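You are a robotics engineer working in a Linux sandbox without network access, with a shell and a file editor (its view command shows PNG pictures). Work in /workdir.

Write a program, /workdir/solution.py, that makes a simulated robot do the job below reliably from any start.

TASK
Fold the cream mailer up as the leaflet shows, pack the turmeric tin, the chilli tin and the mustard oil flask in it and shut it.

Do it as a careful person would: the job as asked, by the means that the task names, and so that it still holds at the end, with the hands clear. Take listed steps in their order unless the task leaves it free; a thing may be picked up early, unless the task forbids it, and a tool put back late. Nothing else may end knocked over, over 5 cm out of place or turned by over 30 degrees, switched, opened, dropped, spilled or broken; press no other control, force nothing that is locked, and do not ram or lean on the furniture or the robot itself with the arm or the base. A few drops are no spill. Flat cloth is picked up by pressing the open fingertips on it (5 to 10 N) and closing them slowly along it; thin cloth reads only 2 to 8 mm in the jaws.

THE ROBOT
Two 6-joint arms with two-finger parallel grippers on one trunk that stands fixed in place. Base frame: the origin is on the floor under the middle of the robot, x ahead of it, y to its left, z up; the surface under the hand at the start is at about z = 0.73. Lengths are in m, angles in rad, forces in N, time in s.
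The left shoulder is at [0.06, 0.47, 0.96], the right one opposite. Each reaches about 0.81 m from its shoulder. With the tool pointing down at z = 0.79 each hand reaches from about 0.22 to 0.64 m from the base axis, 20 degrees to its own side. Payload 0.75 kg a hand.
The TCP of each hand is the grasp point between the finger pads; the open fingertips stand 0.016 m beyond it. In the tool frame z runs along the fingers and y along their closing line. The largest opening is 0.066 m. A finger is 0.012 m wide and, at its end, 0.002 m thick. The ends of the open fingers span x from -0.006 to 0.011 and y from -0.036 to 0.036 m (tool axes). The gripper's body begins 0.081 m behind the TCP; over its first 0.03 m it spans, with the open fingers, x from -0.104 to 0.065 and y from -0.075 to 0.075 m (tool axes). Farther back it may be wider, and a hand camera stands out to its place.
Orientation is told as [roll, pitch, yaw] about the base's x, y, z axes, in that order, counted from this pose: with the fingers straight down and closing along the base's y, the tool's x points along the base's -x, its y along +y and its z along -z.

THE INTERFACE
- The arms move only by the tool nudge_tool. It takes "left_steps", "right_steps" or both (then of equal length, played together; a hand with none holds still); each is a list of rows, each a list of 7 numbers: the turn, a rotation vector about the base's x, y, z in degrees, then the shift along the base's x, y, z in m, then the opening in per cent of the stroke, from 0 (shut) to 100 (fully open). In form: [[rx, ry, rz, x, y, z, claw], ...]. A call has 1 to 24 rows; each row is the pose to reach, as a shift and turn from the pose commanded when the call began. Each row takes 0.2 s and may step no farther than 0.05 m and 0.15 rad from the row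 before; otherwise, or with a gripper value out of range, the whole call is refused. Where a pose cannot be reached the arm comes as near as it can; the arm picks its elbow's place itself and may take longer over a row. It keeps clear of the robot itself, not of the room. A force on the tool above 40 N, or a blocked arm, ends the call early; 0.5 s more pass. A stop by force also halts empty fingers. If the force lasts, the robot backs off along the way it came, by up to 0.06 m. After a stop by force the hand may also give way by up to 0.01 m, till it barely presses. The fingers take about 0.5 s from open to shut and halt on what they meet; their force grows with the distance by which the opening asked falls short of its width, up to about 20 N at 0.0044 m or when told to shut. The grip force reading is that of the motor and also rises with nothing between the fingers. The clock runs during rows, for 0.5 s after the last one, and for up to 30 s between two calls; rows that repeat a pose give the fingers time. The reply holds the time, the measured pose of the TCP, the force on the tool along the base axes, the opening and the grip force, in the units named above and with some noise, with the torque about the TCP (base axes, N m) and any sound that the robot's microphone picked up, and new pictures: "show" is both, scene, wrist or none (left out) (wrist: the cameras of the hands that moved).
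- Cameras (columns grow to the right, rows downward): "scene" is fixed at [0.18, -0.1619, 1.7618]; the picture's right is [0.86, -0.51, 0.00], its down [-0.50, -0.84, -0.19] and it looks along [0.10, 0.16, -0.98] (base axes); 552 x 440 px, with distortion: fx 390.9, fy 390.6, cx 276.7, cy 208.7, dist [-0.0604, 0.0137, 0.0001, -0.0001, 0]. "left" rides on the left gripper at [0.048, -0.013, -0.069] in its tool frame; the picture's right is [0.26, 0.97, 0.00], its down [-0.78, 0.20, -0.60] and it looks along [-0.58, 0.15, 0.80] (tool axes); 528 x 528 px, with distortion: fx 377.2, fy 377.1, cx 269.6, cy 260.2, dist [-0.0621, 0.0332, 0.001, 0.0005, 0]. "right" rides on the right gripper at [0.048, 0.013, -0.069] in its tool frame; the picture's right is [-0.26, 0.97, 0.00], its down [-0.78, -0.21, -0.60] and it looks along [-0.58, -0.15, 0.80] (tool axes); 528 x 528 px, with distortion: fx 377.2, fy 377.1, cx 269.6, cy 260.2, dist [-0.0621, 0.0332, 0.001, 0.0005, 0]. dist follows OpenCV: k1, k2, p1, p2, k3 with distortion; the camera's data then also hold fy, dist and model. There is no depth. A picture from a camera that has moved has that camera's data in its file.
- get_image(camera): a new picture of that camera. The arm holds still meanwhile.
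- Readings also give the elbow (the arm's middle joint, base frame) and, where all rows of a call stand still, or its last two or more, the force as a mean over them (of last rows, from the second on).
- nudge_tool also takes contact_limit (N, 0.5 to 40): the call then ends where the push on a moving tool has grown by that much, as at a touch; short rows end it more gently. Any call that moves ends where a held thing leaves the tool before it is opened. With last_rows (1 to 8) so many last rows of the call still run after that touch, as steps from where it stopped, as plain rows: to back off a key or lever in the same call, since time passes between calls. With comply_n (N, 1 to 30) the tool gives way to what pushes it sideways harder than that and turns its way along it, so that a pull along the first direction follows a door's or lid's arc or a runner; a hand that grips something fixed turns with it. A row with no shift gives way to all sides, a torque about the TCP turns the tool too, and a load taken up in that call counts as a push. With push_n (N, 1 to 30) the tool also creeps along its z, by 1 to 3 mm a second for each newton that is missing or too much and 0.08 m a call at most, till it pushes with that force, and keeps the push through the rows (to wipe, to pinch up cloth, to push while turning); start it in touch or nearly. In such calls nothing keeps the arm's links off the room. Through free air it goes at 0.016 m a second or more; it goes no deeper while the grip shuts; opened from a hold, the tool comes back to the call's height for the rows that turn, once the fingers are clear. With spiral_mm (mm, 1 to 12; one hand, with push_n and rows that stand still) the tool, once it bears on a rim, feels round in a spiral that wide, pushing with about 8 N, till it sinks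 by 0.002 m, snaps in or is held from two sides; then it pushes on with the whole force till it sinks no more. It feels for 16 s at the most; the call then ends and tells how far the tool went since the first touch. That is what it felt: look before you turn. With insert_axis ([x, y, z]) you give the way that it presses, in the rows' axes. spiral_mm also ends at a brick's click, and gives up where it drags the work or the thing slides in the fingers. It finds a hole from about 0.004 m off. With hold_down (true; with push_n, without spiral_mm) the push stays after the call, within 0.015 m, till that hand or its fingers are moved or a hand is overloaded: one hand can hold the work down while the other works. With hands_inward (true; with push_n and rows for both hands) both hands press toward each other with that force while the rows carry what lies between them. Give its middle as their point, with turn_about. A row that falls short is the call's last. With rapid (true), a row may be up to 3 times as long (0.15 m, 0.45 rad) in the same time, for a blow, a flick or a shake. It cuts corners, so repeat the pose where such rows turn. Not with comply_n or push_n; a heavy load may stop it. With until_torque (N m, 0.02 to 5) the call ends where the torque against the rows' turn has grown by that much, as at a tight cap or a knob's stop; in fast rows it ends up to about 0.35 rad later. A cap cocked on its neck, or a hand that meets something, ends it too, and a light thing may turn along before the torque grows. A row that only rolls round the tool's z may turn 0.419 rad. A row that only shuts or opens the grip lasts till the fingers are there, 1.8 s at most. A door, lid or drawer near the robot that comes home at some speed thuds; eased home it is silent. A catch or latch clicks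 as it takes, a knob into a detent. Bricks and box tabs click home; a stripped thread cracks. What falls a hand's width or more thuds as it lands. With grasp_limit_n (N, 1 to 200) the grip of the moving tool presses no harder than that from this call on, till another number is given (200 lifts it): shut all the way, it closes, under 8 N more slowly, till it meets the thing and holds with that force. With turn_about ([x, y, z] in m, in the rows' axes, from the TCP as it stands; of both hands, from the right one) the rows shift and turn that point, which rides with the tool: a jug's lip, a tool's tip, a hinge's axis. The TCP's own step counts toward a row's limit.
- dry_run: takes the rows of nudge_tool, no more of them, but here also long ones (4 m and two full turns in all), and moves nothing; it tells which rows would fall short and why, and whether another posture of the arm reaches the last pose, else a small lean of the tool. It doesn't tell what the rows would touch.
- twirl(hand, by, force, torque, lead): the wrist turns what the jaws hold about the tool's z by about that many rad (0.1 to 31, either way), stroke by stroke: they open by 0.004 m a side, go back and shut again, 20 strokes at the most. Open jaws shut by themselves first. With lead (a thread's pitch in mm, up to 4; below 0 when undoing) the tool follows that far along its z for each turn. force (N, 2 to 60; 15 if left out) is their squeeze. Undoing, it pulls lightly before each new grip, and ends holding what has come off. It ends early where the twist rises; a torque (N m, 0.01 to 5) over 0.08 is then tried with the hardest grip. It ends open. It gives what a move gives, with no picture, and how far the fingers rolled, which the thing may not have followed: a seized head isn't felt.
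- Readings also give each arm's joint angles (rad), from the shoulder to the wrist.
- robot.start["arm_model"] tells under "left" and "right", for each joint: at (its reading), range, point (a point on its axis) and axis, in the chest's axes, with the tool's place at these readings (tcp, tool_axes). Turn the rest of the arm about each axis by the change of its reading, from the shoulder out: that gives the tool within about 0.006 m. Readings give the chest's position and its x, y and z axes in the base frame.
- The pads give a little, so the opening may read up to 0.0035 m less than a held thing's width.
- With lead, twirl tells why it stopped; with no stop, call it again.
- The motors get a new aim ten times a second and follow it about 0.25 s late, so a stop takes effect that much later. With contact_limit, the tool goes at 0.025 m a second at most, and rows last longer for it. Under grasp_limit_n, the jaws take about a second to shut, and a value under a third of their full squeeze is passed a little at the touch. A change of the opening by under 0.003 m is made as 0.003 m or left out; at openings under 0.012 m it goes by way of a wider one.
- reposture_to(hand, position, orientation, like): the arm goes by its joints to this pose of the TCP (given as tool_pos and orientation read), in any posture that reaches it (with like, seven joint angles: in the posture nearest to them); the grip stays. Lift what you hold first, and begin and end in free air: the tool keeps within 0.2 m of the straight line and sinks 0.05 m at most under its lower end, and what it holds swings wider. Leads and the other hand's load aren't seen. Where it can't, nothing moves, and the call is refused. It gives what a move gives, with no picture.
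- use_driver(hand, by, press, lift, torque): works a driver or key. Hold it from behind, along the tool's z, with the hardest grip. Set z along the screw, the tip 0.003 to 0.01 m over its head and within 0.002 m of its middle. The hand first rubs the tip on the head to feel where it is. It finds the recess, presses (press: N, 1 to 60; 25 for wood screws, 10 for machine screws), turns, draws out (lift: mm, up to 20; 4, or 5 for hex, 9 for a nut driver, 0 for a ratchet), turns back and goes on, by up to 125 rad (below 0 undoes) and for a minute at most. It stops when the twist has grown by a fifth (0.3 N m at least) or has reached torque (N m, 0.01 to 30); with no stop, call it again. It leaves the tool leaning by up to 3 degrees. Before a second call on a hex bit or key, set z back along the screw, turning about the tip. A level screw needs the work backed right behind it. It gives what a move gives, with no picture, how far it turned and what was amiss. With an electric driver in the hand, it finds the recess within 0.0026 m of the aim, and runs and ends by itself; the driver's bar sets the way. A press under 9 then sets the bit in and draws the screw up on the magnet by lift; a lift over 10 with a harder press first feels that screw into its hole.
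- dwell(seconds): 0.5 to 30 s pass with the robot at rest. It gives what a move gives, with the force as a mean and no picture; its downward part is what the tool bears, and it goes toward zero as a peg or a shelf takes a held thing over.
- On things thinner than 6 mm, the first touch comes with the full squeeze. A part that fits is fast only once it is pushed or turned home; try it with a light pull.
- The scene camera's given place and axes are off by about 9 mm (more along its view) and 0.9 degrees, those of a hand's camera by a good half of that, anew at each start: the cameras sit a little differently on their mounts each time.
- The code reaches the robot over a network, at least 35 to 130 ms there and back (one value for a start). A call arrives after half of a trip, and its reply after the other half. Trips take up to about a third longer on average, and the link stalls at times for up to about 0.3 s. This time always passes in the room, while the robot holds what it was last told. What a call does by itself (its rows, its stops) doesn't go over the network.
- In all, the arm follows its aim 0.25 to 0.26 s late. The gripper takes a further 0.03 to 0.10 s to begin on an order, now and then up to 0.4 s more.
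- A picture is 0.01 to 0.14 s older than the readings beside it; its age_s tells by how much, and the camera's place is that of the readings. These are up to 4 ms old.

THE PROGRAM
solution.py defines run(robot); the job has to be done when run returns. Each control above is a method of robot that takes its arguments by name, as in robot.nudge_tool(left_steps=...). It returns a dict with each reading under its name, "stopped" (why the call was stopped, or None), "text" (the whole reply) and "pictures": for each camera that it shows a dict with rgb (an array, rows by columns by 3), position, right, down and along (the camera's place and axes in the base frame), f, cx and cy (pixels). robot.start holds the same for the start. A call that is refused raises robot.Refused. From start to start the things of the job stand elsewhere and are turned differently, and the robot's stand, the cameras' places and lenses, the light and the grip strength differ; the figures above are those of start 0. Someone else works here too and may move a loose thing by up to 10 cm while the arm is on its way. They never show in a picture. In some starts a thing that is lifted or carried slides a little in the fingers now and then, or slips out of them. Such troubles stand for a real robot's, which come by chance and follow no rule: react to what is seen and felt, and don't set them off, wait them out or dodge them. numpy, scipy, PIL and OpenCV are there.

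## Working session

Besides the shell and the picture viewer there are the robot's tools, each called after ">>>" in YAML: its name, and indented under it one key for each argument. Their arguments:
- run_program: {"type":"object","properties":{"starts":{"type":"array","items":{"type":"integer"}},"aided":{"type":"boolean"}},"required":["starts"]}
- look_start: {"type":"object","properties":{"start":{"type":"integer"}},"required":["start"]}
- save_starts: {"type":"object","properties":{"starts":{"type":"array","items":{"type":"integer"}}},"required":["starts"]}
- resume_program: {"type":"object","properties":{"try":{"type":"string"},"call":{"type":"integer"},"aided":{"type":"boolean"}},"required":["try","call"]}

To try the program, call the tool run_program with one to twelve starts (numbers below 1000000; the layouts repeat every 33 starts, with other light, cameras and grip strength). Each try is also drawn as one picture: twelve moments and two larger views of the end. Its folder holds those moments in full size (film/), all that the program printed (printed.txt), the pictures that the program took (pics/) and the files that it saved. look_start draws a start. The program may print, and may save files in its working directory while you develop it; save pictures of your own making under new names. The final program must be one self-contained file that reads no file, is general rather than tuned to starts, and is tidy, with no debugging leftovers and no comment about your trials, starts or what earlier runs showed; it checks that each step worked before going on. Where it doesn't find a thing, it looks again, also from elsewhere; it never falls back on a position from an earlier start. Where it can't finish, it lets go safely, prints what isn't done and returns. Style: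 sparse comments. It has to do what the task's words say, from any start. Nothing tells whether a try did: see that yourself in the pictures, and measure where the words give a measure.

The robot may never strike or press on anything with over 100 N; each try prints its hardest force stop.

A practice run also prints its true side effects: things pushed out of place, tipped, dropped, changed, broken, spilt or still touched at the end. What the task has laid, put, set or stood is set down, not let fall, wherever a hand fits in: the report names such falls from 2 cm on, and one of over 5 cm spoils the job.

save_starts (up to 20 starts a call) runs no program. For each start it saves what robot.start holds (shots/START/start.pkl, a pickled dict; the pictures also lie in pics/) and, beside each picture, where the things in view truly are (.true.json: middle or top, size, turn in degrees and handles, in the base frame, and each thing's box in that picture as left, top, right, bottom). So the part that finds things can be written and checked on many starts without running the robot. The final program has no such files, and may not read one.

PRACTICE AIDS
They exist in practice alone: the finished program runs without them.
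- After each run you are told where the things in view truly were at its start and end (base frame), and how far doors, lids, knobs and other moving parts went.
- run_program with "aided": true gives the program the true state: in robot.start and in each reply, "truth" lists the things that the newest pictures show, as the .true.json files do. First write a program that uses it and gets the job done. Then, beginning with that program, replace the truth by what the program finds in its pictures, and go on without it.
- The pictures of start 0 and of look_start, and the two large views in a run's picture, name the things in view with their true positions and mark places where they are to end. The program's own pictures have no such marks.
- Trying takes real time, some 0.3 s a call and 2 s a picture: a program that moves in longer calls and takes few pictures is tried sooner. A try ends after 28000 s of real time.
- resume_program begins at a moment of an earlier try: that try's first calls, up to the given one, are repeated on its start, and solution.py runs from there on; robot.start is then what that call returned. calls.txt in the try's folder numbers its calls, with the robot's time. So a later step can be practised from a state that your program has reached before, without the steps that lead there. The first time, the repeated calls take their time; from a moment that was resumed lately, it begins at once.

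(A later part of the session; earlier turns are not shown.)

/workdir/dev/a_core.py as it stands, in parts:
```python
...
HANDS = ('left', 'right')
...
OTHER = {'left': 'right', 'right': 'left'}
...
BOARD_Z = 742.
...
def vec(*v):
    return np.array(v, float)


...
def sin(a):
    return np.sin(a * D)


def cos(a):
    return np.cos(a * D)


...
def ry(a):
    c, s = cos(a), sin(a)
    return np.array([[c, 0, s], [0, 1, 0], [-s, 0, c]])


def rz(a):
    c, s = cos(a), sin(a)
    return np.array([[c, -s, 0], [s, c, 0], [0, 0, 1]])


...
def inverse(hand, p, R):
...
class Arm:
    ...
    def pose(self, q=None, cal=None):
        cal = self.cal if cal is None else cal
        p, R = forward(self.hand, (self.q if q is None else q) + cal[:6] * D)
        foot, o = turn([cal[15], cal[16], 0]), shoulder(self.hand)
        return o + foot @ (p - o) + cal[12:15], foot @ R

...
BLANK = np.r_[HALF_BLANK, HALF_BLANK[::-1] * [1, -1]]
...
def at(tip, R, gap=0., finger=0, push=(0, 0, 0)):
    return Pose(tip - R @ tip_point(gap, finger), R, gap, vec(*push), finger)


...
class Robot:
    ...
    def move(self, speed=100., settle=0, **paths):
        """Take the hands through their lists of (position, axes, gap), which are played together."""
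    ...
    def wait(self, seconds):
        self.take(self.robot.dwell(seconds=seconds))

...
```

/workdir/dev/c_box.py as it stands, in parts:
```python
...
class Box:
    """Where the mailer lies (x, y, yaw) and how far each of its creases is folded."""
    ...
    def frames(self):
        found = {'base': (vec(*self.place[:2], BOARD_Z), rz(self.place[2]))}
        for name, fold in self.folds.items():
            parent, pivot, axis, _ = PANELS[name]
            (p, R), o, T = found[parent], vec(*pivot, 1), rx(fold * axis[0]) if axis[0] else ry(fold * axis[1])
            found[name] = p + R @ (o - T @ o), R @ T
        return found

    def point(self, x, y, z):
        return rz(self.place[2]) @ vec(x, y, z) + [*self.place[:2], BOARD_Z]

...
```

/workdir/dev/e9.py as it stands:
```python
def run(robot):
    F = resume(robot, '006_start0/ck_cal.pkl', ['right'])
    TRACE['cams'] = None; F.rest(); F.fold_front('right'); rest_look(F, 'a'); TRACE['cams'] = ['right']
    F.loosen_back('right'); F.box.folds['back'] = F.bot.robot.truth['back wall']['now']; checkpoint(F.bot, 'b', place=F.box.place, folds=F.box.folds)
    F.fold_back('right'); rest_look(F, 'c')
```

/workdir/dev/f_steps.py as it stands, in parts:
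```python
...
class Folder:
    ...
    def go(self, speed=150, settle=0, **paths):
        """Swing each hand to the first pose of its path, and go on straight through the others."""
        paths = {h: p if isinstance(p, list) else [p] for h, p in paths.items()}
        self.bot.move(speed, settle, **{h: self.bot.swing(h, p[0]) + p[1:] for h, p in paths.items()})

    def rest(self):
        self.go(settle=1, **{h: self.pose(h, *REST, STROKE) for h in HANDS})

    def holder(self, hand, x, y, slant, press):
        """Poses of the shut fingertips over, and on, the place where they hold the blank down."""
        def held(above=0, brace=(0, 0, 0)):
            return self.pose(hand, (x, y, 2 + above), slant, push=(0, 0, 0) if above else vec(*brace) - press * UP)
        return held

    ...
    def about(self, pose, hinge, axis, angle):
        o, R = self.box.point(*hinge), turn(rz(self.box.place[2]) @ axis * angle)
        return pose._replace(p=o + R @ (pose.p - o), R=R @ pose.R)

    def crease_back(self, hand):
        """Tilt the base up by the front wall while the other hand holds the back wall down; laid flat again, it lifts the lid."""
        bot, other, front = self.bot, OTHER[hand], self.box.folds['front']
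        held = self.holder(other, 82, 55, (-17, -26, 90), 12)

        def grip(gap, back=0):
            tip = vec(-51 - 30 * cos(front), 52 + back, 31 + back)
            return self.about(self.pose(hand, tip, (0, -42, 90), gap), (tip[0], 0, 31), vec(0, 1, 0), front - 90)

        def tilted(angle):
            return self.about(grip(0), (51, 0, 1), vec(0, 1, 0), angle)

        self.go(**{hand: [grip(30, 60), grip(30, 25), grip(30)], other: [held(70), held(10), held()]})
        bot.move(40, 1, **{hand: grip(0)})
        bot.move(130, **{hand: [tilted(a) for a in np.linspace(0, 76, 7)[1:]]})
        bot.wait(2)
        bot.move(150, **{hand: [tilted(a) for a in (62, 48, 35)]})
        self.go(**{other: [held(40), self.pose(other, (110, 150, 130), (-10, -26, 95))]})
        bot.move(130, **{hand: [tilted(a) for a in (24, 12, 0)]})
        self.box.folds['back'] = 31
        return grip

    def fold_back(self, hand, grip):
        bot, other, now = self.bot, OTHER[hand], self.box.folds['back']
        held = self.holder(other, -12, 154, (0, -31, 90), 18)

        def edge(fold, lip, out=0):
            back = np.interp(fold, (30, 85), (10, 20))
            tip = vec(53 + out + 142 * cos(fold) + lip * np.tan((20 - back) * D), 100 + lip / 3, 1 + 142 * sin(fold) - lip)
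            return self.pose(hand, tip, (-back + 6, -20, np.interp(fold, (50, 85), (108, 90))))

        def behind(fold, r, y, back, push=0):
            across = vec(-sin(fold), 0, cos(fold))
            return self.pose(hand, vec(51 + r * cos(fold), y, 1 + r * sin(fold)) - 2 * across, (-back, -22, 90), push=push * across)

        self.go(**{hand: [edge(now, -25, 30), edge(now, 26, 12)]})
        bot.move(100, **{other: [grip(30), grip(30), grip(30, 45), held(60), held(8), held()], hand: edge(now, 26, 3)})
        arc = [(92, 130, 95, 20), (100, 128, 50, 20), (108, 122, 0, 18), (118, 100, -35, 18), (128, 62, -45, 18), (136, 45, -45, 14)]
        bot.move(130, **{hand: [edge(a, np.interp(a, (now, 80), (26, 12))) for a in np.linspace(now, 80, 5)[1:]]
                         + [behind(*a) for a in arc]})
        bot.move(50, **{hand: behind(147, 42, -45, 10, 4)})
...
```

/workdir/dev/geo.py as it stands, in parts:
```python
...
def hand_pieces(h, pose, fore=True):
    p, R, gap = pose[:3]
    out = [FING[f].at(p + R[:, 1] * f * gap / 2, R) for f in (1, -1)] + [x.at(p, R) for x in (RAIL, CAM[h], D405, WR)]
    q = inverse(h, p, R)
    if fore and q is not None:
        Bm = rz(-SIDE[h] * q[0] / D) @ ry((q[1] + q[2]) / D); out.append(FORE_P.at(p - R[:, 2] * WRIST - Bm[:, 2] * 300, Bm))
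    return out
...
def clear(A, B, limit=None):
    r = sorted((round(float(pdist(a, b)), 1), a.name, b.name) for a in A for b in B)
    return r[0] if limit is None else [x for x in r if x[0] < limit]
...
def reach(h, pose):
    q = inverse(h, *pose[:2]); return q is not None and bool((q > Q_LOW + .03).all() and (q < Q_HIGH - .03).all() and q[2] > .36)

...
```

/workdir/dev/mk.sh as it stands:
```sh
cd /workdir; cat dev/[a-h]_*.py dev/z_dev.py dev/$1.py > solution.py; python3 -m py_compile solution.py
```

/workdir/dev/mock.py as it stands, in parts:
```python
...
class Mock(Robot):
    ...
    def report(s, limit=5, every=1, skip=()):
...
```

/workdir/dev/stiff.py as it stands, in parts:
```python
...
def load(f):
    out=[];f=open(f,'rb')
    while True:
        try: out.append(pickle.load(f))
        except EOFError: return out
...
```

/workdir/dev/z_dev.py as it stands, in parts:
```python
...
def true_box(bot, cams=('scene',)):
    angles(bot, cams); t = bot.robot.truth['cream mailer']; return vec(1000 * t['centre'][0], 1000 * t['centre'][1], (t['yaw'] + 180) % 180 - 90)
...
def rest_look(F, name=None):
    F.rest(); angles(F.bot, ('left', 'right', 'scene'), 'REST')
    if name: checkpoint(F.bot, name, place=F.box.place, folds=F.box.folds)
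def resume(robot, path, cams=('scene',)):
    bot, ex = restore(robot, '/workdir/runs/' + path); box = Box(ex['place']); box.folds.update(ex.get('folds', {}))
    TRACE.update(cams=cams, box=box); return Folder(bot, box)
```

```bash
cd /workdir; cat dev/b_cal.py dev/lib.py dev/geo.py dev/mock.py dev/mont.py; cat /tmp/p3.py
```

```text
# ---------------------------------------------------------------- calibration

def parked(hand):
    return Pose(vec(300, 360 * SIDE[hand], 970), DOWN)


def looking_at(arm, target, R, distance):
    c, Rc = arm.mount
    return Pose(target - R @ (c + unit(Rc[:, 2] + [.08, -.06 * SIDE[arm.hand], .06]) * distance), R)


def fit_arms(bot, shots, place):
    """Fit both arms' calibrations, and the frame that they share, to camera poses seen from the blank."""
    floor = np.diag([.2 ** 2] * 3 + [.04 ** 2] * 3)
    weights = [np.linalg.cholesky(np.linalg.inv(np.linalg.inv(H) + floor)).T for _, _, _, H in shots]
    origin = vec(place[0], place[1], 0)

    def moved(pose, x):
        return rz(x[2]) @ (pose[0] - origin) + origin + [x[0], x[1], 0], rz(x[2]) @ pose[1]

    def errors(x):
        cal = {'left': x[:17], 'right': x[17:34]}
        e = [x / np.r_[ARM_SPREAD, ARM_SPREAD, 20, 20, 1.5]]
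        for (hand, q, pose, _), w in zip(shots, weights):
            (c, R), (c0, R0) = bot.arms[hand].camera(q, cal[hand]), moved(pose, x[34:])
            e.append(w @ np.r_[c - c0, cv2.Rodrigues(R @ R0.T)[0][:, 0] / D])
        return np.concatenate(e)

    fit = least_squares(errors, np.r_[bot.arms['left'].cal, bot.arms['right'].cal, 0, 0, 0], method='lm',
                        diff_step=None, x_scale=1., max_nfev=400)
    x = fit.x
    bot.arms['left'].cal, bot.arms['right'].cal = x[:17], x[17:34]
    shots[:] = [(hand, q, moved(pose, x[34:]), H) for hand, q, pose, H in shots]
    bot.scene_pose = moved(bot.scene_pose, x[34:])
    return place + x[34:], np.linalg.norm(fit.fun[37:].reshape(-1, 6), axis=1)


def calibrate(bot):
    for h in HANDS:
        bot.anchor(h, parked(h))
    view = bot.look('scene')
    score, place = match_blank(view, vec(350, -50), 210, np.arange(-30, 31, 2))
    seen = fit_camera(view, place) if score > .3 else None
    if seen is None:
        raise Trouble('the flat mailer was not found')
    bot.scene_pose = seen[0]
    shots = []
    for h in HANDS:
        arm, s = bot.arms[h], SIDE[h]
        for x, y, azimuth, tilt, spin, distance in (
                (20, 90, -90, 30, 0, 260), (20, 70, -90, 5, -90, 250), (20, 110, -50, 5, -45, 210),
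                (10, 110, 0, -20, 0, 240), (90, 100, 0, 5, 0, 220), (30, 70, -50, 25, 85, 270), (0, 100, -60, 15, 45, 210)):
            target = vec(place[0] + x, place[1] + y * s, BOARD_Z)
            options = [looking_at(arm, target + [-.5 * k, s * k, 0], lean(azimuth * s, tilt + k / 5, spin * s), distance)
                       for k in (0, 15, 30, 45, 60, 75)]
            options = [o for o in options if arm.solve(o[0] + [8, -8 * s, 0], o[1]) is not None]
            if not options:
                continue
            bot.move(speed=140, settle=2, **{h: options[0]})
            view = bot.look(h)
            seen = locate_camera(view, place, 45)
            if seen is not None:
                shots.append((h, view.q, *seen))
        bot.move(speed=140, **{h: parked(h)})
    place, misfit = fit_arms(bot, shots, place)
    print('calibration', place, misfit.round(1), bot.arms['left'].cal.round(1), bot.arms['right'].cal.round(1))
    return place
import sys, glob, pickle
src = ''.join(open(f).read() for f in sorted(glob.glob('/workdir/dev/[a-h]_*.py')))
exec(src)
np.set_printoptions(precision=2, suppress=True, linewidth=170)
def load_view(f):
    d = pickle.load(open(f, 'rb'))
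    v = View(dict(rgb=d['rgb'], f=d['K'][0, 0], fy=d['K'][1, 1], cx=d['K'][0, 2], cy=d['K'][1, 2], dist=d['dist']), d['pose'])
    v.d = d
    return v
# offline clearance model (exec after lib.py)
from scipy.spatial import ConvexHull
import itertools
def boxpts(x, y, z): return np.array(list(itertools.product(x, y, z)), float)
def cyl(r, z0, z1, c=(0, 0)): return np.array([(c[0] + r * cos(a), c[1] + r * sin(a), z) for a in range(0, 360, 45) for z in (z0, z1)])
class Piece:
    def __init__(s, name, V, step=4.):
        s.name = name; h = ConvexHull(V); s.V = V[h.vertices]; s.eq = np.unique(h.equations.round(4), axis=0); s.tri = V[h.simplices]
        P = []
        for t in s.tri:
            for a, b in ((0, 1), (1, 2), (2, 0)):
                n = max(2, int(np.linalg.norm(t[a] - t[b]) / step)); P.append(np.linspace(t[a], t[b], n))
        s.P = np.unique(np.concatenate(P).round(2), axis=0)
    def at(s, p, R):
        o = Piece.__new__(Piece); o.name = s.name; o.V = s.V @ R.T + p; o.P = s.P @ R.T + p; o.tri = s.tri @ R.T + p
        n = s.eq[:, :3] @ R.T; o.eq = np.c_[n, s.eq[:, 3] - n @ p]; o.c = o.V.mean(0); o.r = np.linalg.norm(o.V - o.c, axis=1).max(); return o
def finger_pts(f):
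    return np.r_[boxpts((-1.5, 8.5), (0, 1.8), (15.5,)), boxpts((-24, 30), (2, 23), (-42,)), boxpts((-20, 20), (4, 24), (-68,))] * [1, f, 1]
FING = {f: Piece('f%+d' % f, finger_pts(f), 2.5) for f in (1, -1)}
RAIL = Piece('rail', np.r_[boxpts((-20, 20), (-72, 72), (-68,)), boxpts((-30, 30), (-72, 72), (-97,))])
CAM = {h: Piece('cam', boxpts((20, 66), (-SIDE[h] * 13 - 12, -SIDE[h] * 13 + 12), (-90, -66))) for h in HANDS}
D405 = Piece('d405', np.r_[boxpts((-110,), (-22, 22), (-115,)), boxpts((-102,), (-22, 22), (-92,)), boxpts((-70,), (-22, 22), (-137,)), boxpts((-30,), (-18, 18), (-130, -110))])
WR = Piece('wrist', cyl(38, -225, -95))
FORE_P = Piece('fore', cyl(30, 0, 300), 10)
def hand_pieces(h, pose, fore=True):
    p, R, gap = pose[:3]
    out = [FING[f].at(p + R[:, 1] * f * gap / 2, R) for f in (1, -1)] + [x.at(p, R) for x in (RAIL, CAM[h], D405, WR)]
    q = inverse(h, p, R)
    if fore and q is not None:
        Bm = rz(-SIDE[h] * q[0] / D) @ ry((q[1] + q[2]) / D); out.append(FORE_P.at(p - R[:, 2] * WRIST - Bm[:, 2] * 300, Bm))
    return out
def pdist(a, b):
    d = np.linalg.norm(a.c - b.c) - a.r - b.r
    if d > 40: return d
    return min((a.P @ b.eq[:, :3].T + b.eq[:, 3]).max(1).min(), (b.P @ a.eq[:, :3].T + a.eq[:, 3]).max(1).min())
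def clear(A, B, limit=None):
    r = sorted((round(float(pdist(a, b)), 1), a.name, b.name) for a in A for b in B)
    return r[0] if limit is None else [x for x in r if x[0] < limit]
PARTS = PANELS
PANEL_P = {k: Piece(k, np.array([(x, y, z) for x, y in v.outline for z in (.25, 1.75)]), 3) for k, v in PANELS.items()}
SHORT = {'FW': 'front', 'BW': 'back', 'L': 'lid', 'TF': 'tuck'}
for _h in HANDS:
    for _a, _b in dict(FE='front ear', BE='back ear', OW='outer', WT='top', IW='inner', LW='wing').items(): SHORT[_h[0].upper() + _a] = _h + ' ' + _b
def mk(place, **ang):
    b = Box(place)
    for k, v in ang.items(): b.folds[SHORT[k]] = v
    return b
def box_pieces(box): return [PANEL_P[k].at(*f) for k, f in box.frames().items()]
BOARD = Piece('board', boxpts((0, 900), (-600, 600), (700, BOARD_Z)), 300).at(np.zeros(3), np.eye(3))
PLATE = Piece('plate', boxpts((-100, 180), (-560, 560), (810, 830)), 8).at(np.zeros(3), np.eye(3))
def draw(pieces, centre, az=-150, el=30, size=420, scale=1.1):
    Rv = (rz(az) @ ry(-el)); fwd = -Rv[:, 0]; right = Rv[:, 1]; up = Rv[:, 2]
    zb = np.full((size, size), 1e9); im = np.full((size, size, 3), 235, np.uint8)
    for pc in pieces:
        col = vec(235, 215, 160) if pc.name in PARTS else vec(110, 110, 130) if pc.name != 'item' else vec(220, 80, 60)
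        for t in pc.tri:
            X = t - centre; uv = np.c_[size / 2 + X @ right * scale, size / 2 - X @ up * scale]; d = X @ fwd
            n = unit(np.cross(t[1] - t[0], t[2] - t[0])); A = np.c_[uv, np.ones(3)]
            if abs(np.linalg.det(A)) < 1e-3: continue
            m = np.zeros((size, size), np.uint8); cv2.fillConvexPoly(m, np.round(uv * 16).astype(np.int32), 1, shift=4)
            i, j = np.nonzero(m); k = np.linalg.solve(A, d); z = np.clip(k[0] * j + k[1] * i + k[2], d.min(), d.max()); ok = z < zb[i, j]
            zb[i[ok], j[ok]] = z[ok]; im[i[ok], j[ok]] = col * (.45 + .55 * abs(n @ unit(vec(.3, .5, .8))))
    return im
def show(ims, cols=3):
    while len(ims) % cols: ims.append(np.zeros_like(ims[0]))
    cv2.imwrite('/tmp/a.png', np.vstack([np.hstack(ims[i:i + cols]) for i in range(0, len(ims), cols)])[..., ::-1])
def reach(h, pose):
    q = inverse(h, *pose[:2]); return q is not None and bool((q > Q_LOW + .03).all() and (q < Q_HIGH - .03).all() and q[2] > .36)

def named(h, ps):
    for p in ps: p.name = h[0].upper() + ':' + p.name
    return ps
def check(box, limit=6, tag='', **hands):
    HP = {h: named(h, hand_pieces(h, p)) for h, p in hands.items()}; BP = box_pieces(box); out = []
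    for h in HP:
        out += clear(HP[h], BP + [PLATE], limit)
        z = [(round(p.V[:, 2].min() - BOARD_Z, 1), p.name, 'board') for p in HP[h][2:]]; out += [x for x in z if x[0] < limit]
        if not reach(h, hands[h]): out.append((-99, h, 'UNREACH'))
    if len(HP) == 2: out += clear(HP['left'], HP['right'], limit + 10)
    qs = ' '.join(h[0].upper() + str(inverse(h, *p[:2])[2:].round(1)) if inverse(h, *p[:2]) is not None else '-' for h, p in hands.items())
    flat = {k for k, f in box.frames().items() if f[1][2, 2] > .999}
    out = [o for o in out if not (o[1][2:3] == 'f' and o[2] in flat)]
    print(tag, qs, '; '.join(f'{d:.0f} {a}/{b}' for d, a, b in sorted(out)))
    return sum(HP.values(), []) + BP
def touch(box, part, make, lo=-5, hi=40, hand='right'):
    """smallest offset at which the fingers of make(offset) are clear of the part"""
    B = [PANEL_P[k].at(*box.frames()[k]) for k in ([part] if isinstance(part, str) else part)]
    for _ in range(10):
        m = (lo + hi) / 2
        if clear(hand_pieces(hand, make(m), False)[:2], B)[0] > 0: hi = m
        else: lo = m
    return hi
# offline dry run (exec after lib.py and geo.py)
START = pickle.load(open('/workdir/shots/0/start.pkl', 'rb'))
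class Mock(Robot):
    def __init__(s, box, start=None):
        class R: start = START
        Robot.__init__(s, R); s.box = box; s.log = []; s.t = 0; s.n = 0; s.items = []
        for h in HANDS:
            p = start[h] if start else parked(h); a = s.arms[h]; a.goal = a.aim = a.q = a.solve(*p[:2]); a.claw = p.gap; a.command = p
            a.order = s.spy(a)
    def spy(s, a):
        def order(q, row):
            if np.abs(q - a.goal).max() > .3: print('  JUMP', s.n, a.hand, (q - a.goal).round(2))
            out = Arm.order(a, q, row); a.q = q; a.gap = row.gap; s.pending.setdefault(a.hand, []).append(row); return out
        return order
    def move(s, *a, **k):
        s.pending = {}; s.n += 1; fr = sys._getframe(1); fr = fr.f_back if fr.f_code.co_name == 'go' else fr
        Robot.move(s, *a, **k)
        for i in range(len(next(iter(s.pending.values())))):
            s.log.append((s.n, {h: s.pending[h][i] if h in s.pending else s.aimed(h) for h in HANDS}, s.box.place.copy(), dict(s.box.folds), fr.f_code.co_name))
    def play(s, orders):
        for h in orders[0]: s.arms[h].command = orders[-1][h]
        s.t += .65 + .2 * len(orders)
    def wait(s, t): s.t += t + .1
    def report(s, limit=5, every=1, skip=()):
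        for n, grp in itertools.groupby(s.log, lambda e: e[0]):
            grp = list(grp); worst = {}; q5 = 9; q6 = 0
            for k, (_, poses, place, folds, tag) in enumerate(grp):
                if k % every and k != len(grp) - 1: continue
                b = Box(place); b.folds = folds; BP = box_pieces(b) + s.items; flat = {k for k, f in b.frames().items() if f[1][2, 2] > .999}
                HP = {h: named(h, hand_pieces(h, p)) for h, p in poses.items()}; out = clear(HP['left'], HP['right'], limit + 8)
                for h in HP:
                    out += clear(HP[h], BP + [PLATE], limit) + [x for x in [(p.V[:, 2].min() - BOARD_Z, p.name, 'board') for p in HP[h][2:]] if x[0] < limit]
                    q = inverse(h, *poses[h][:2]); q5 = min(q5, q[4]); q6 = max(q6, abs(q[5]))
                for d, a, c in out:
                    if a[2:3] == 'f' and (c in flat or c in skip): continue
                    if d < worst.get((a, c), (99,))[0]: worst[a, c] = d, k
            txt = '; '.join(f'{d:.0f} {a}/{c}@{k}' for (a, c), (d, k) in sorted(worst.items(), key=lambda e: e[1]))
            if txt or q5 < .3 or q6 > 2.9: print(n, tag, f'({len(grp)}) q5 {q5:.2f} q6 {q6:.2f}', txt)
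        print('time', round(s.t, 1), 'calls', s.n); s.log = []
    def picture(s, entry, **kw):
        _, poses, place, folds, _ = entry; b = Box(place); b.folds = folds
        return draw(box_pieces(b) + s.items + sum((hand_pieces(h, p) for h, p in poses.items()), []), b.point(0, 0, 60), **kw)
import sys, numpy as np
from PIL import Image, ImageDraw
# usage: mont.py cols scale files...   (suffix :r rotates 180)
cols=int(sys.argv[1]); sc=float(sys.argv[2]); ims=[]
for f in sys.argv[3:]:
    rot=f.endswith(':r'); f=f[:-2] if rot else f
    im=Image.open(f).convert('RGB')
    if rot: im=im.rotate(180)
    im=im.resize((int(im.width*sc),int(im.height*sc)),Image.LANCZOS)
    ImageDraw.Draw(im).text((3,3),f.split('/')[-1],fill=(255,255,0)); ims.append(im)
w=max(i.width for i in ims); h=max(i.height for i in ims)
M=Image.new('RGB',(w*cols,h*((len(ims)+cols-1)//cols)))
for k,im in enumerate(ims): M.paste(im,(k%cols*w,k//cols*h))
M.save('/tmp/a.png')
for f in ('lib','geo','mock'): exec(open(f'/workdir/dev/{f}.py').read())
for pl in ((348,-20,0),(398,-20,0),(398,-120,0)):
  print(pl)
  box=Box(pl); bot=Mock(box); F=Folder(bot,box); box.folds['front']=87
  F.rest(); bot.log=[]
  try:
    g=F.crease_back('left'); L=list(bot.log); bot.report()
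    F.fold_back('right',g); F.rest(); L2=list(bot.log); bot.report()
  except Trouble as e: print(e, bot.n)
  if pl[0]==348:
    # tilted base against the holder
    e=[x for x in L if x[0]==4][-1]
    o=box.point(51,0,1); R=ry(76)
    P=[PANEL_P[k].at(o+R@(f[0]-o),R@f[1]) for k,f in mk(pl,FW=87,BW=76).frames().items()]
    for h in HANDS: print(h, clear(hand_pieces(h,e[1][h]),P,15))
    ims=[draw(P+sum((hand_pieces(h,p) for h,p in e[1].items()),[]),box.point(30,0,60),az=a) for a in (-150,-90,160)]
    for fold,r,y,back in [(92, 130, 95, 20), (100, 128, 50, 20), (108, 122, 0, 18), (118, 100, -35, 18), (128, 62, -45, 18), (136, 45, -45, 14),(147,42,-45,10)]:
        d=max(0,(r-52)/r*15); b=mk(pl,FW=87,BW=fold-d*(r-52)/r,L=d); across = vec(-sin(fold), 0, cos(fold))
        ps=check(b,10,fold,left=b.pose('left',(-12,154,2),(0,-31,90)),right=b.pose('right', vec(51 + r * cos(fold), y, 1 + r * sin(fold)) - 2 * across, (-back, -22, 90)))
        if fold in(92,118,147): ims.append(draw(ps,box.point(30,0,60),az=-120))
    show(ims)
```

View /workdir/start0/pics/000_scene.png

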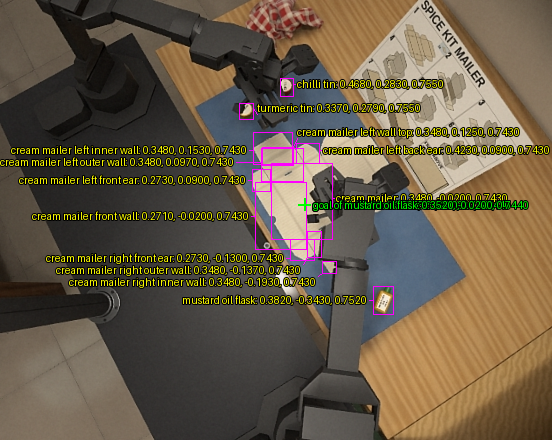

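```bash
cd /workdir; python3 - <<'E'
import re
s=open('dev/f_steps.py').read()
s=s.replace("np.linspace(0, 76, 7)[1:]","np.linspace(0, 60, 6)[1:]").replace("(62, 48, 35)","(48, 36, 24)").replace("(24, 12, 0)","(12, 0)").replace("self.box.folds['back'] = 31","self.box.folds['back'] = 24")
open('dev/f_steps.py','w').write(s)
E
cat > /tmp/p3.py <<'E'
for f in ('lib','geo','mock'): exec(open(f'/workdir/dev/{f}.py').read())
for pl in ((348,-20,0),(348,-120,0),(398,-20,0),(398,-120,0),(330,-70,0)):
  print(pl)
  box=Box(pl); bot=Mock(box); F=Folder(bot,box); box.folds['front']=87
  F.rest(); bot.log=[]
  try:
    g=F.crease_back('left'); L=list(bot.log); bot.report()
    F.fold_back('right',g); F.rest(); L2=list(bot.log); bot.report()
  except Trouble as e: print(e, bot.n); continue
  e=[x for x in L if x[0]==4][-1]
  o=box.point(51,0,1); R=ry(60)
  P=[PANEL_P[k].at(o+R@(f[0]-o),R@f[1]) for k,f in mk(pl,FW=87,BW=60).frames().items()]
  for h in HANDS: print(h, clear(hand_pieces(h,e[1][h]),P,15))
E
python3 /tmp/p3.py
```

```text
(348, -20, 0)
3 crease_back (2) q5 0.40 q6 1.84 -1 L:f+1/front@1; -1 L:f-1/front@1; 0 L:f+1/left front ear@1; 0 L:f-1/left front ear@1
4 crease_back (10) q5 0.48 q6 2.16 -4 L:f+1/front@0; 3 L:f+1/left front ear@0; 4 L:f-1/front@0
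7 crease_back (4) q5 0.40 q6 1.87 -4 L:f+1/front@2; -1 L:f-1/front@3; 0 L:f+1/left front ear@3; 0 L:f-1/left front ear@3
time 17.8 calls 7
8 fold_back (6) q5 0.40 q6 2.32 -1 L:f+1/front@0; -1 L:f-1/front@0; 0 L:f+1/left front ear@0; 0 L:f-1/left front ear@0
9 fold_back (14) q5 0.40 q6 2.22 4 R:f-1/right wing@0
10 fold_back (20) q5 0.44 q6 2.25 -2 R:f-1/right wing@0; 2 R:f+1/right wing@0
time 45.1 calls 14
left [(-0.7, 'f+1', 'front'), (-0.7, 'f-1', 'front'), (0.5, 'f+1', 'left front ear'), (0.5, 'f-1', 'left front ear')]
right [(-1.3, 'rail', 'front'), (-0.7, 'f+1', 'back'), (-0.5, 'f-1', 'back'), (-0.1, 'rail', 'right front ear'), (8.4, 'f+1', 'lid'), (9.1, 'f+1', 'right wing'), (11.1, 'f+1', 'right back ear'), (12.7, 'f-1', 'right back ear')]
(348, -120, 0)
the left hand cannot reach its place 4
(398, -20, 0)
3 crease_back (2) q5 0.45 q6 1.90 -1 L:f+1/front@1; -1 L:f-1/front@1; 0 L:f+1/left front ear@1; 0 L:f-1/left front ear@1
4 crease_back (10) q5 0.55 q6 2.31 -4 L:f+1/front@0; 3 L:f+1/left front ear@0; 4 L:f-1/front@0
7 crease_back (4) q5 0.45 q6 1.90 -4 L:f+1/front@2; -1 L:f-1/front@3; 0 L:f+1/left front ear@3; 0 L:f-1/left front ear@3
time 18.1 calls 7
the right hand cannot reach its place 7
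(398, -120, 0)
the left hand cannot reach its place 4
(330, -70, 0)
3 crease_back (2) q5 0.32 q6 1.70 -1 L:f+1/front@1; -1 L:f-1/front@1; 0 L:f+1/left front ear@1; 0 L:f-1/left front ear@1
4 crease_back (10) q5 0.42 q6 2.25 -4 L:f+1/front@0; 3 L:f+1/left front ear@0; 4 L:f-1/front@0
7 crease_back (4) q5 0.32 q6 1.76 -4 L:f+1/front@2; -1 L:f-1/front@3; 0 L:f+1/left front ear@3; 0 L:f-1/left front ear@3
time 18.6 calls 7
8 fold_back (6) q5 0.32 q6 2.19 -1 L:f+1/front@0; -1 L:f-1/front@0; 0 L:f+1/left front ear@0; 0 L:f-1/left front ear@0
9 fold_back (14) q5 0.32 q6 2.10 4 R:f-1/right wing@0
10 fold_back (20) q5 0.39 q6 2.14 -2 R:f-1/right wing@0; 2 R:f+1/right wing@0
time 45.9 calls 14
left [(-0.7, 'f+1', 'front'), (-0.7, 'f-1', 'front'), (0.5, 'f+1', 'left front ear'), (0.5, 'f-1', 'left front ear')]
right [(-1.3, 'rail', 'front'), (-0.7, 'f+1', 'back'), (-0.5, 'f-1', 'back'), (-0.1, 'rail', 'right front ear'), (8.4, 'f+1', 'lid'), (9.1, 'f+1', 'right wing'), (11.1, 'f+1', 'right back ear'), (12.7, 'f-1', 'right back ear')]
```

```bash
cd /workdir; python3 - <<'E'
import pickle, numpy as np
L=pickle.load(open('dev/layouts.pkl','rb'))
print(type(L)); 
k=list(L)[0] if isinstance(L,dict) else 0
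print(L[k])
E
ls shots | head -50 | tr '\n' ' '; cat shots/0/*.true.json shots/0/pics/*scene*.true.json 2>/dev/null | head -c 2500
```

```text
<class 'dict'>
{'m': array([348., -20.]), 't': [-11, 299], 'c': [120, 303], 'f': [34, -323], 'fy': 34.0}
0 1 10 11 12 13 14 15 16 17 18 19 2 20 21 22 23 24 25 26 27 28 29 3 30 31 32 4 5 6 7 8 9 {"time_s": 0.0, "things": [{"name": "cream mailer", "centre": [0.348, -0.02, 0.743], "size": [0.181, 0.102, 0.002], "yaw": -90.0, "tilt": 0, "foot_top_z": [0.742, 0.744], "box": [271, 163, 332, 239]}, {"name": "turmeric tin", "centre": [0.337, 0.279, 0.755], "size": [0.041, 0.041, 0.026], "yaw": 24.0, "tilt": 0, "foot_top_z": [0.742, 0.768], "box": [239, 103, 253, 119]}, {"name": "cream mailer inside", "top": [0.352, -0.02, 0.744], "size": [0.142, 0.076], "yaw": -90.0}, {"name": "chilli tin", "centre": [0.468, 0.283, 0.755], "size": [0.041, 0.041, 0.026], "yaw": 62.0, "tilt": 0, "foot_top_z": [0.742, 0.768], "box": [280, 78, 293, 96]}, {"name": "mustard oil flask", "centre": [0.382, -0.343, 0.752], "size": [0.066, 0.034, 0.021], "yaw": 34.0, "tilt": 0, "foot_top_z": [0.742, 0.763], "box": [373, 286, 393, 314]}, {"name": "cream mailer left inner wall", "centre": [0.348, 0.153, 0.743], "handles": [[0.348, 0.171, 0.743]], "moves": "turns", "axis": [1.0, 0.0, 0.0], "pivot": [0.348, 0.128, 0.743], "now": -0.0, "shut_open": [90.0, 0.0], "box": [253, 132, 292, 164]}, {"name": "cream mailer left wall top", "centre": [0.348, 0.125, 0.743], "moves": "turns", "axis": [1.0, 0.0, 0.0], "pivot": [0.348, 0.123, 0.743], "now": -0.0, "shut_open": [90.0, 0.0], "box": [262, 147, 293, 165]}, {"name": "cream mailer left outer wall", "centre": [0.348, 0.097, 0.743], "moves": "turns", "axis": [1.0, 0.0, 0.0], "pivot": [0.348, 0.071, 0.743], "now": 0.0, "shut_open":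 [90.0, 0.0], "box": [261, 148, 303, 181]}, {"name": "cream mailer right outer wall", "centre": [0.348, -0.137, 0.743], "moves": "turns", "axis": [-1.0, 0.0, 0.0], "pivot": [0.348, -0.111, 0.743], "now": 0.0, "shut_open": [90.0, 0.0], "box": [307, 231, 321, 257]}, {"name": "cream mailer left front ear", "centre": [0.273, 0.09, 0.743], "handles": [[0.277, 0.107, 0.743]], "moves": "turns", "axis": [1.0, 0.0, 0.0], "pivot": [0.271, 0.068, 0.743], "now": -0.0, "shut_open": [90.0, 0.0], "box": [252, 169, 270, 191]}, {"name": "cream mailer right wall top", "centre": [0.348, -0.165, 0.743], "moves": "turns", "axis": [-1.0, 0.0, 0.0], "pivot": [0.348, -0.163, 0.743], "now": -0.0, "shut_open": [90.0, 0.0]}, {"name": "cream mailer right front ear", "centre": [0.273, -0.13, 0.743], "handles": [[0.276, -0.147, 0.743]], "moves": "turns", "axis": [-1.0, 0.0, 0.0], "pivot": [0.27, -0.108, 0.743], "now": -0.0, "shut_open": [90.0, 0.0], "box": [290, 239, 314, 260]}, {"name": "cream mailer right inner wall", "centre": [0.348, -0.193, 0.
```

```bash
cd /workdir; python3 - <<'E'
exec(open('dev/lib.py').read())
L=pickle.load(open('dev/layouts.pkl','rb'))
def free(l,d):
    out=[]
    poly=(BLANK+d).astype(np.float32)
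    for k in 'tcf':
        p=vec(*l[k])
        if k=='f':
            pts=[p+rz(l['fy'])[:2,:2]@vec(a,b) for a in(-33,0,33) for b in(-17,17)]
            out.append(min(-cv2.pointPolygonTest(poly,tuple(map(float,q)),True) for q in pts))
        else: out.append(-cv2.pointPolygonTest(poly,tuple(map(float,p)),True)-20.5)
    return np.round(out).astype(int)
for k in sorted(L):
    l=L[k]; m=l['m']
    d=vec(340,-20)-m
    print(k,m.astype(int),l['t'],l['c'],l['f'],int(l['fy']),'now',free(l,vec(0,0)),'x only',free(l,d*[1,0]),'to nominal',free(l,d), 'half y', free(l,d*[1,.5]))
E
```

```text
0 [348 -20] [-11, 299] [120, 303] [34, -323] 34 now [ 80 108  92] x only [ 80 112  93] to nominal [ 80 112  93] half y [ 80 112  93]
1 [348 -20] [-12, 266] [180, 293] [57, -370] 63 now [ 47 144 135] x only [ 47 146 136] to nominal [ 47 146 136] half y [ 47 146 136]
2 [ 398 -120] [36, 258] [238, 299] [48, -263] -20 now [ 39 160  37] x only [ 56 185  51] to nominal [  3 113 142] half y [ 28 146  94]
3 [298 -70] [15, 245] [114, 190] [139, -252] -148 now [26 41 80] x only [26  5 57] to nominal [-24 -16  99] half y [ 1  4 77]
4 [298 -70] [70, 336] [186, 201] [72, -257] 8 now [119  54  46] x only [117  54  40] to nominal [67  4 88] half y [92 29 64]
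5 [ 348 -120] [14, 344] [130, 179] [79, -381] 145 now [125  35 151] x only [125  33 152] to nominal [ 25 -53 251] half y [ 75 -14 201]
6 [398 -20] [85, 256] [193, 276] [43, -280] -21 now [ 49 129  54] x only [ 92 143  62] to nominal [ 92 143  62] half y [ 92 143  62]
7 [398 -20] [65, 287] [218, 248] [32, -342] 120 now [ 70 106 107] x only [ 97 132 115] to nominal [ 97 132 115] half y [ 97 132 115]
8 [348 -70] [-2, 255] [142, 183] [40, -300] -95 now [36 36 67] x only [36 36 67] to nominal [-14 -14 117] half y [11 11 92]
9 [348 -20] [31, 385] [161, 321] [1, -286] 153 now [166 148  57] x only [166 153  57] to nominal [166 153  57] half y [166 153  57]
10 [348 -20] [-56, 290] [103, 217] [91, -180] 11 now [72 39  8] x only [71 47 16] to nominal [71 47 16] half y [71 47 16]
11 [298 -20] [-11, 262] [163, 184] [54, -368] -15 now [ 43  37 145] x only [ 43  39 145] to nominal [ 43  39 145] half y [ 43  39 145]
12 [348 -20] [54, 233] [211, 250] [119, -191] 143 now [ 15 106  28] x only [ 18 108  33] to nominal [ 18 108  33] half y [ 18 108  33]
13 [ 348 -120] [-22, 310] [204, 342] [5, -267] -80 now [ 91 193  33] x only [ 91 197  33] to nominal [ -9  98 133] half y [ 41 147  83]
14 [ 398 -120] [19, 312] [173, 162] [34, -266] 90 now [93 15 35] x only [97 39 45] to nominal [ 13 -36 138] half y [50 13 89]
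15 [348 -20] [-67, 236] [212, 187] [-9, -298] 38 now [23 46 66] x only [19 50 66] to nominal [19 50 66] half y [19 50 66]
16 [348 -20] [7, 251] [221, 182] [2, -244] -26 now [32 46 16] x only [32 51 16] to nominal [32 51 16] half y [32 51 16]
17 [348 -70] [35, 250] [224, 234] [116, -349] -33 now [ 31  94 129] x only [ 31  97 133] to nominal [-19  55 179] half y [  6  75 155]
18 [348 -20] [95, 282] [210, 272] [39, -293] -52 now [ 76 127  58] x only [ 81 129  58] to nominal [ 81 129  58] half y [ 81 129  58]
19 [348 -20] [-21, 257] [163, 324] [1, -318] -7 now [ 38 151  99] x only [ 38 157  99] to nominal [ 38 157  99] half y [ 38 157  99]
20 [398 -20] [0, 371] [179, 291] [58, -300] 46 now [152 142  70] x only [153 152 104] to nominal [153 152 104] half y [153 152 104]
21 [ 348 -120] [47, 347] [124, 248] [112, -242] 57 now [128  72  62] x only [128  79  69] to nominal [ 29   6 132] half y [79 52 96]
22 [248 -20] [31, 333] [200, 199] [109, -190] -162 now [114  54  26] x only [115  41 -25] to nominal [115  41 -25] half y [115  41 -25]
23 [348 -20] [19, 317] [150, 348] [133, -356] 80 now [ 98 162 144] x only [ 98 166 148] to nominal [ 98 166 148] half y [ 98 166 148]
24 [398 -20] [-9, 256] [142, 208] [66, -333] 121 now [37 61 99] x only [ 37  62 123] to nominal [ 37  62 123] half y [ 37  62 123]
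25 [348 -20] [-12, 362] [179, 196] [-16, -238] 46 now [143  49   4] x only [143  49   4] to nominal [143  49   4] half y [143  49   4]
26 [348 -70] [8, 379] [212, 328] [-3, -313] 79 now [160 183  79] x only [160 184  79] to nominal [110 135 129] half y [135 159 104]
27 [348 -20] [45, 342] [159, 166] [112, -255] -24 now [123  19  51] x only [123  19  58] to nominal [123  19  58] half y [123  19  58]
28 [348 -70] [-49, 270] [117, 255] [-28, -226] 10 now [51 70  5] x only [51 77  5] to nominal [ 1 59 55] half y [26 65 30]
29 [298 -70] [-17, 243] [123, 312] [119, -228] -99 now [ 24 117  61] x only [26 98 19] to nominal [-8 52 48] half y [ 3 75 27]
30 [348 -20] [20, 322] [187, 229] [46, -340] -34 now [103  82 109] x only [103  82 109] to nominal [103  82 109] half y [103  82 109]
31 [351 -48] [-12, 322] [124, 329] [145, -296] -1 now [103 132 104] x only [103 138 111] to nominal [ 75 115 133] half y [ 89 126 122]
32 [398 -20] [37, 348] [172, 168] [61, -312] -117 now [129  21  78] x only [137  42 106] to nominal [137  42 106] half y [137  42 106]
```

```bash
cd /workdir; cat > /tmp/p4.py <<'E'
for f in ('lib','geo','mock'): exec(open(f'/workdir/dev/{f}.py').read())
res=[]
pl=(340,-120,0); box=Box(pl); o=box.point(51,0,1); T=56
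P=[PANEL_P[k].at(o+ry(T)@(f[0]-o),ry(T)@f[1]) for k,f in mk(pl,FW=90,BW=T).frames().items() if k in('base','front','left front ear','left outer','left inner','left top')]
b2=Box((340,-20,0))
for y in (60,78):
 for lx in (-10,-17,-24,-30):
  for ly in (-24,-30,-36):
   for spin in (-30,0,30,60,90,110):
    ps=box.pose('left',(86,y,2),(lx,ly,spin)); p2=b2.pose('left',(86,y,2),(lx,ly,spin))
    if not(reach('left',ps) and reach('left',p2)): continue
    q=inverse('left',*ps[:2]); q2=inverse('left',*p2[:2])
    HP=hand_pieces('left',ps); z=min(p.V[:,2].min()-BOARD_Z for p in HP[2:])
    c=clear(HP,P)
    res.append((min(c[0],z-12),y,lx,ly,spin,c,round(z),round(q[2],2),round(min(q[4],q2[4]),2),round(q[5],2)))
for r in sorted(res,reverse=True)[:25]: print(r)
E
python3 /tmp/p4.py
```

```text
(11.9, 78, -10, -30, 60, (11.9, 'rail', 'left front ear'), 37, np.float64(0.88), np.float64(0.86), np.float64(1.54))
(11.9, 78, -10, -36, 30, (11.9, 'cam', 'left front ear'), 28, np.float64(0.98), np.float64(0.83), np.float64(0.86))
(11.6, 78, -10, -30, 30, (11.6, 'cam', 'left front ear'), 39, np.float64(0.86), np.float64(0.86), np.float64(1.02))
(11.4, 60, -10, -36, 30, (11.4, 'cam', 'front'), 28, np.float64(0.86), np.float64(0.84), np.float64(0.93))
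(11.0, 78, -10, -30, -30, (11.0, 'rail', 'front'), 34, np.float64(0.84), np.float64(0.87), np.float64(-0.01))
(10.8, 78, -10, -36, -30, (10.8, 'rail', 'front'), 24, np.float64(0.96), np.float64(0.84), np.float64(-0.17))
(10.8, 60, -10, -36, -30, (10.8, 'rail', 'front'), 24, np.float64(0.84), np.float64(0.84), np.float64(-0.1))
(np.float64(10.797806309220277), 78, -17, -36, 110, (12.4, 'rail', 'left front ear'), 23, np.float64(0.84), np.float64(0.99), np.float64(2.3))
(10.6, 60, -10, -30, 30, (10.6, 'cam', 'front'), 39, np.float64(0.72), np.float64(0.88), np.float64(1.09))
(10.4, 78, -10, -24, 30, (10.4, 'cam', 'front'), 50, np.float64(0.7), np.float64(0.92), np.float64(1.16))
(np.float64(10.112680610438815), 78, -10, -36, 60, (12.7, 'rail', 'left outer'), 22, np.float64(0.99), np.float64(0.83), np.float64(1.38))
(9.3, 60, -10, -36, 60, (9.3, 'rail', 'left front ear'), 22, np.float64(0.88), np.float64(0.83), np.float64(1.45))
(np.float64(9.032890085670942), 78, -17, -36, 30, (21.2, 'cam', 'left front ear'), 21, np.float64(0.8), np.float64(1.0), np.float64(0.92))
(8.7, 60, -10, -30, -30, (8.7, 'cam', 'left front ear'), 34, np.float64(0.69), np.float64(0.88), np.float64(0.06))
(8.6, 78, -10, -24, -30, (8.6, 'cam', 'left front ear'), 45, np.float64(0.67), np.float64(0.93), np.float64(0.13))
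(8.6, 78, -10, -36, 0, (8.6, 'cam', 'left front ear'), 22, np.float64(0.97), np.float64(0.83), np.float64(0.35))
(np.float64(7.327640381710808), 78, -17, -36, -30, (21.5, 'rail', 'front'), 19, np.float64(0.78), np.float64(1.0), np.float64(-0.12))
(np.float64(6.0300798922936565), 78, -17, -36, 0, (15.6, 'cam', 'left front ear'), 18, np.float64(0.78), np.float64(1.0), np.float64(0.4))
(5.8, 60, -10, -36, 0, (5.8, 'cam', 'left front ear'), 22, np.float64(0.85), np.float64(0.84), np.float64(0.42))
(5.6, 78, -10, -36, 110, (5.6, 'rail', 'left front ear'), 28, np.float64(1.01), np.float64(0.82), np.float64(2.24))
(5.5, 78, -10, -24, 0, (5.5, 'cam', 'left front ear'), 44, np.float64(0.68), np.float64(0.93), np.float64(0.64))
(5.5, 78, -10, -30, 0, (5.5, 'cam', 'left front ear'), 33, np.float64(0.85), np.float64(0.87), np.float64(0.51))
(np.float64(5.480439034805045), 78, -17, -36, 90, (11.2, 'rail', 'left front ear'), 17, np.float64(0.83), np.float64(0.99), np.float64(1.95))
(5.0, 78, -10, -24, 60, (5.0, 'rail', 'left front ear'), 52, np.float64(0.72), np.float64(0.92), np.float64(1.68))
(5.0, 60, -10, -30, 0, (5.0, 'cam', 'front'), 33, np.float64(0.7), np.float64(0.88), np.float64(0.57))
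```

```bash
cd /workdir; python3 - <<'E'
s=open('dev/f_steps.py').read()
i=s.index("    def crease_back")
s=s[:i]+'''    def crease_back(self, hand):
        """Tilt the base up by the front wall while the other hand holds the back wall down; laid flat again, it lifts the lid."""
        bot, other, front = self.bot, OTHER[hand], self.box.folds['front']
        held = self.holder(other, 86, 78, (-11, -30, 55), 12)

        def grip(gap, back=0):
            tip = vec(-51 - 30 * cos(front), 48 + back, 31 + back)
            return self.about(self.pose(hand, tip, (0, -36, 90), gap), (tip[0], 0, 31), vec(0, 1, 0), front - 90)

        def tilted(angle):
            return self.about(grip(0), (51, 0, 1), vec(0, 1, 0), angle)

        self.go(**{hand: [grip(30, 60), grip(30, 25), grip(30)], other: [held(70), held(10), held()]})
        bot.move(40, 1, **{hand: grip(0)})
        bot.move(130, **{hand: [tilted(a) for a in np.linspace(0, 56, 5)[1:]]})
        bot.wait(2)
        bot.move(150, **{hand: [tilted(a) for a in (42, 28, 14, 0)],
                         other: [held(), held(20), held(60), self.pose(other, (40, 130, 90), (-5, -30, 75))]})
        bot.move(150, **{hand: [grip(30), grip(30), grip(30, 60)]})
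        self.box.folds['back'] = 22

    def fold_back(self, hand):
        bot, other, now = self.bot, OTHER[hand], self.box.folds['back']
        held = self.holder(other, -12, 154, (0, -31, 90), 18)

        def edge(fold, lip, out=0):
            back = np.interp(fold, (30, 85), (10, 20))
            tip = vec(53 + out + 142 * cos(fold) + lip * np.tan((20 - back) * D), 100 + lip / 3, 1 + 142 * sin(fold) - lip)
            return self.pose(hand, tip, (-back + 6, -20, np.interp(fold, (50, 85), (108, 90))))

        def behind(fold, r, y, back, push=0):
            across = vec(-sin(fold), 0, cos(fold))
            return self.pose(hand, vec(51 + r * cos(fold), y, 1 + r * sin(fold)) - 2 * across, (-back, -22, 90), push=push * across)

        self.go(**{hand: [edge(now, -50, 30), edge(now, 26, 14), edge(now, 26, 5)], other: [held(60), held(8), held()]})
        arc = [(92, 130, 95, 20), (100, 128, 50, 20), (108, 122, 0, 18), (118, 100, -35, 18), (128, 62, -45, 18), (136, 45, -45, 14)]
        bot.move(130, **{hand: [edge(a, np.interp(a, (now, 80), (26, 12))) for a in np.linspace(now, 80, 5)[1:]]})
        bot.move(130, **{hand: [behind(*a) for a in arc]})
        bot.move(50, **{hand: behind(147, 42, -45, 10, 4)})
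        bot.wait(10)
        bot.move(150, **{hand: [behind(*a) for a in arc[:2:-1]] + [behind(85, 130, 20, 22), behind(83, 215, 40, 15)]})
        self.box.folds['back'] = 87
        bot.move(150, **{hand: self.pose(hand, (30, 140, 225), (0, -25, 90)), other: held(60)})
'''
open('dev/f_steps.py','w').write(s)
open('dev/e9.py','w').write('''def run(robot):
    F = resume(robot, '029_start0/ck_a.pkl', ['scene'])
    F.box.place = true_box(F.bot); F.box.folds['front'] = F.bot.robot.truth['front wall']['now']
    F.crease_back('right'); rest_look(F, 'b'); F.box.place = true_box(F.bot); F.box.folds['back'] = F.bot.robot.truth['back wall']['now']
    F.fold_back('right'); rest_look(F, 'c')
''')
E
cat > /tmp/p3.py <<'E'
for f in ('lib','geo','mock'): exec(open(f'/workdir/dev/{f}.py').read())
for pl in ((348,-20,0),(340,-120,0)):
  print(pl)
  box=Box(pl); bot=Mock(box); F=Folder(bot,box); box.folds['front']=87
  F.rest(); bot.log=[]
  try:
    F.crease_back('right'); F.rest(); L=list(bot.log); bot.report()
    F.fold_back('right'); F.rest(); L2=list(bot.log); bot.report()
  except Trouble as e: print(e, bot.n); continue
E
python3 /tmp/p3.py; sh dev/mk.sh e9
```

```text
(348, -20, 0)
3 crease_back (2) q5 0.35 q6 1.15 -1 R:f+1/front@1; -1 R:f-1/front@1; 1 R:f+1/right front ear@1; 1 R:f-1/right front ear@1
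4 crease_back (12) q5 0.44 q6 2.10 -4 R:f-1/front@0; 3 R:f+1/front@0; 4 R:f-1/right front ear@0
5 crease_back (9) q5 0.35 q6 2.01 -4 R:f-1/front@7; -1 R:f+1/front@8; 1 R:f-1/right front ear@8; 1 R:f+1/right front ear@8
time 18.4 calls 7
  JUMP 8 right [ 0.01  0.18 -0.34 -0.08  0.16  0.15]
9 fold_back (8) q5 0.44 q6 2.26 -1 R:f-1/right wing@0; 3 R:f+1/right wing@0
time 44.7 calls 14
(340, -120, 0)
3 crease_back (2) q5 0.45 q6 1.46 -1 R:f+1/front@1; -1 R:f-1/front@1; 1 R:f+1/right front ear@1; 1 R:f-1/right front ear@1
4 crease_back (12) q5 0.52 q6 1.90 -4 R:f-1/front@0; 3 R:f+1/front@0; 4 R:f-1/right front ear@0
5 crease_back (9) q5 0.45 q6 1.81 -4 R:f-1/front@7; -1 R:f+1/front@8; 1 R:f-1/right front ear@8; 1 R:f+1/right front ear@8
time 19.6 calls 7
9 fold_back (8) q5 0.41 q6 2.04 -1 R:f-1/right wing@0; 3 R:f+1/right wing@0
time 45.3 calls 14
```

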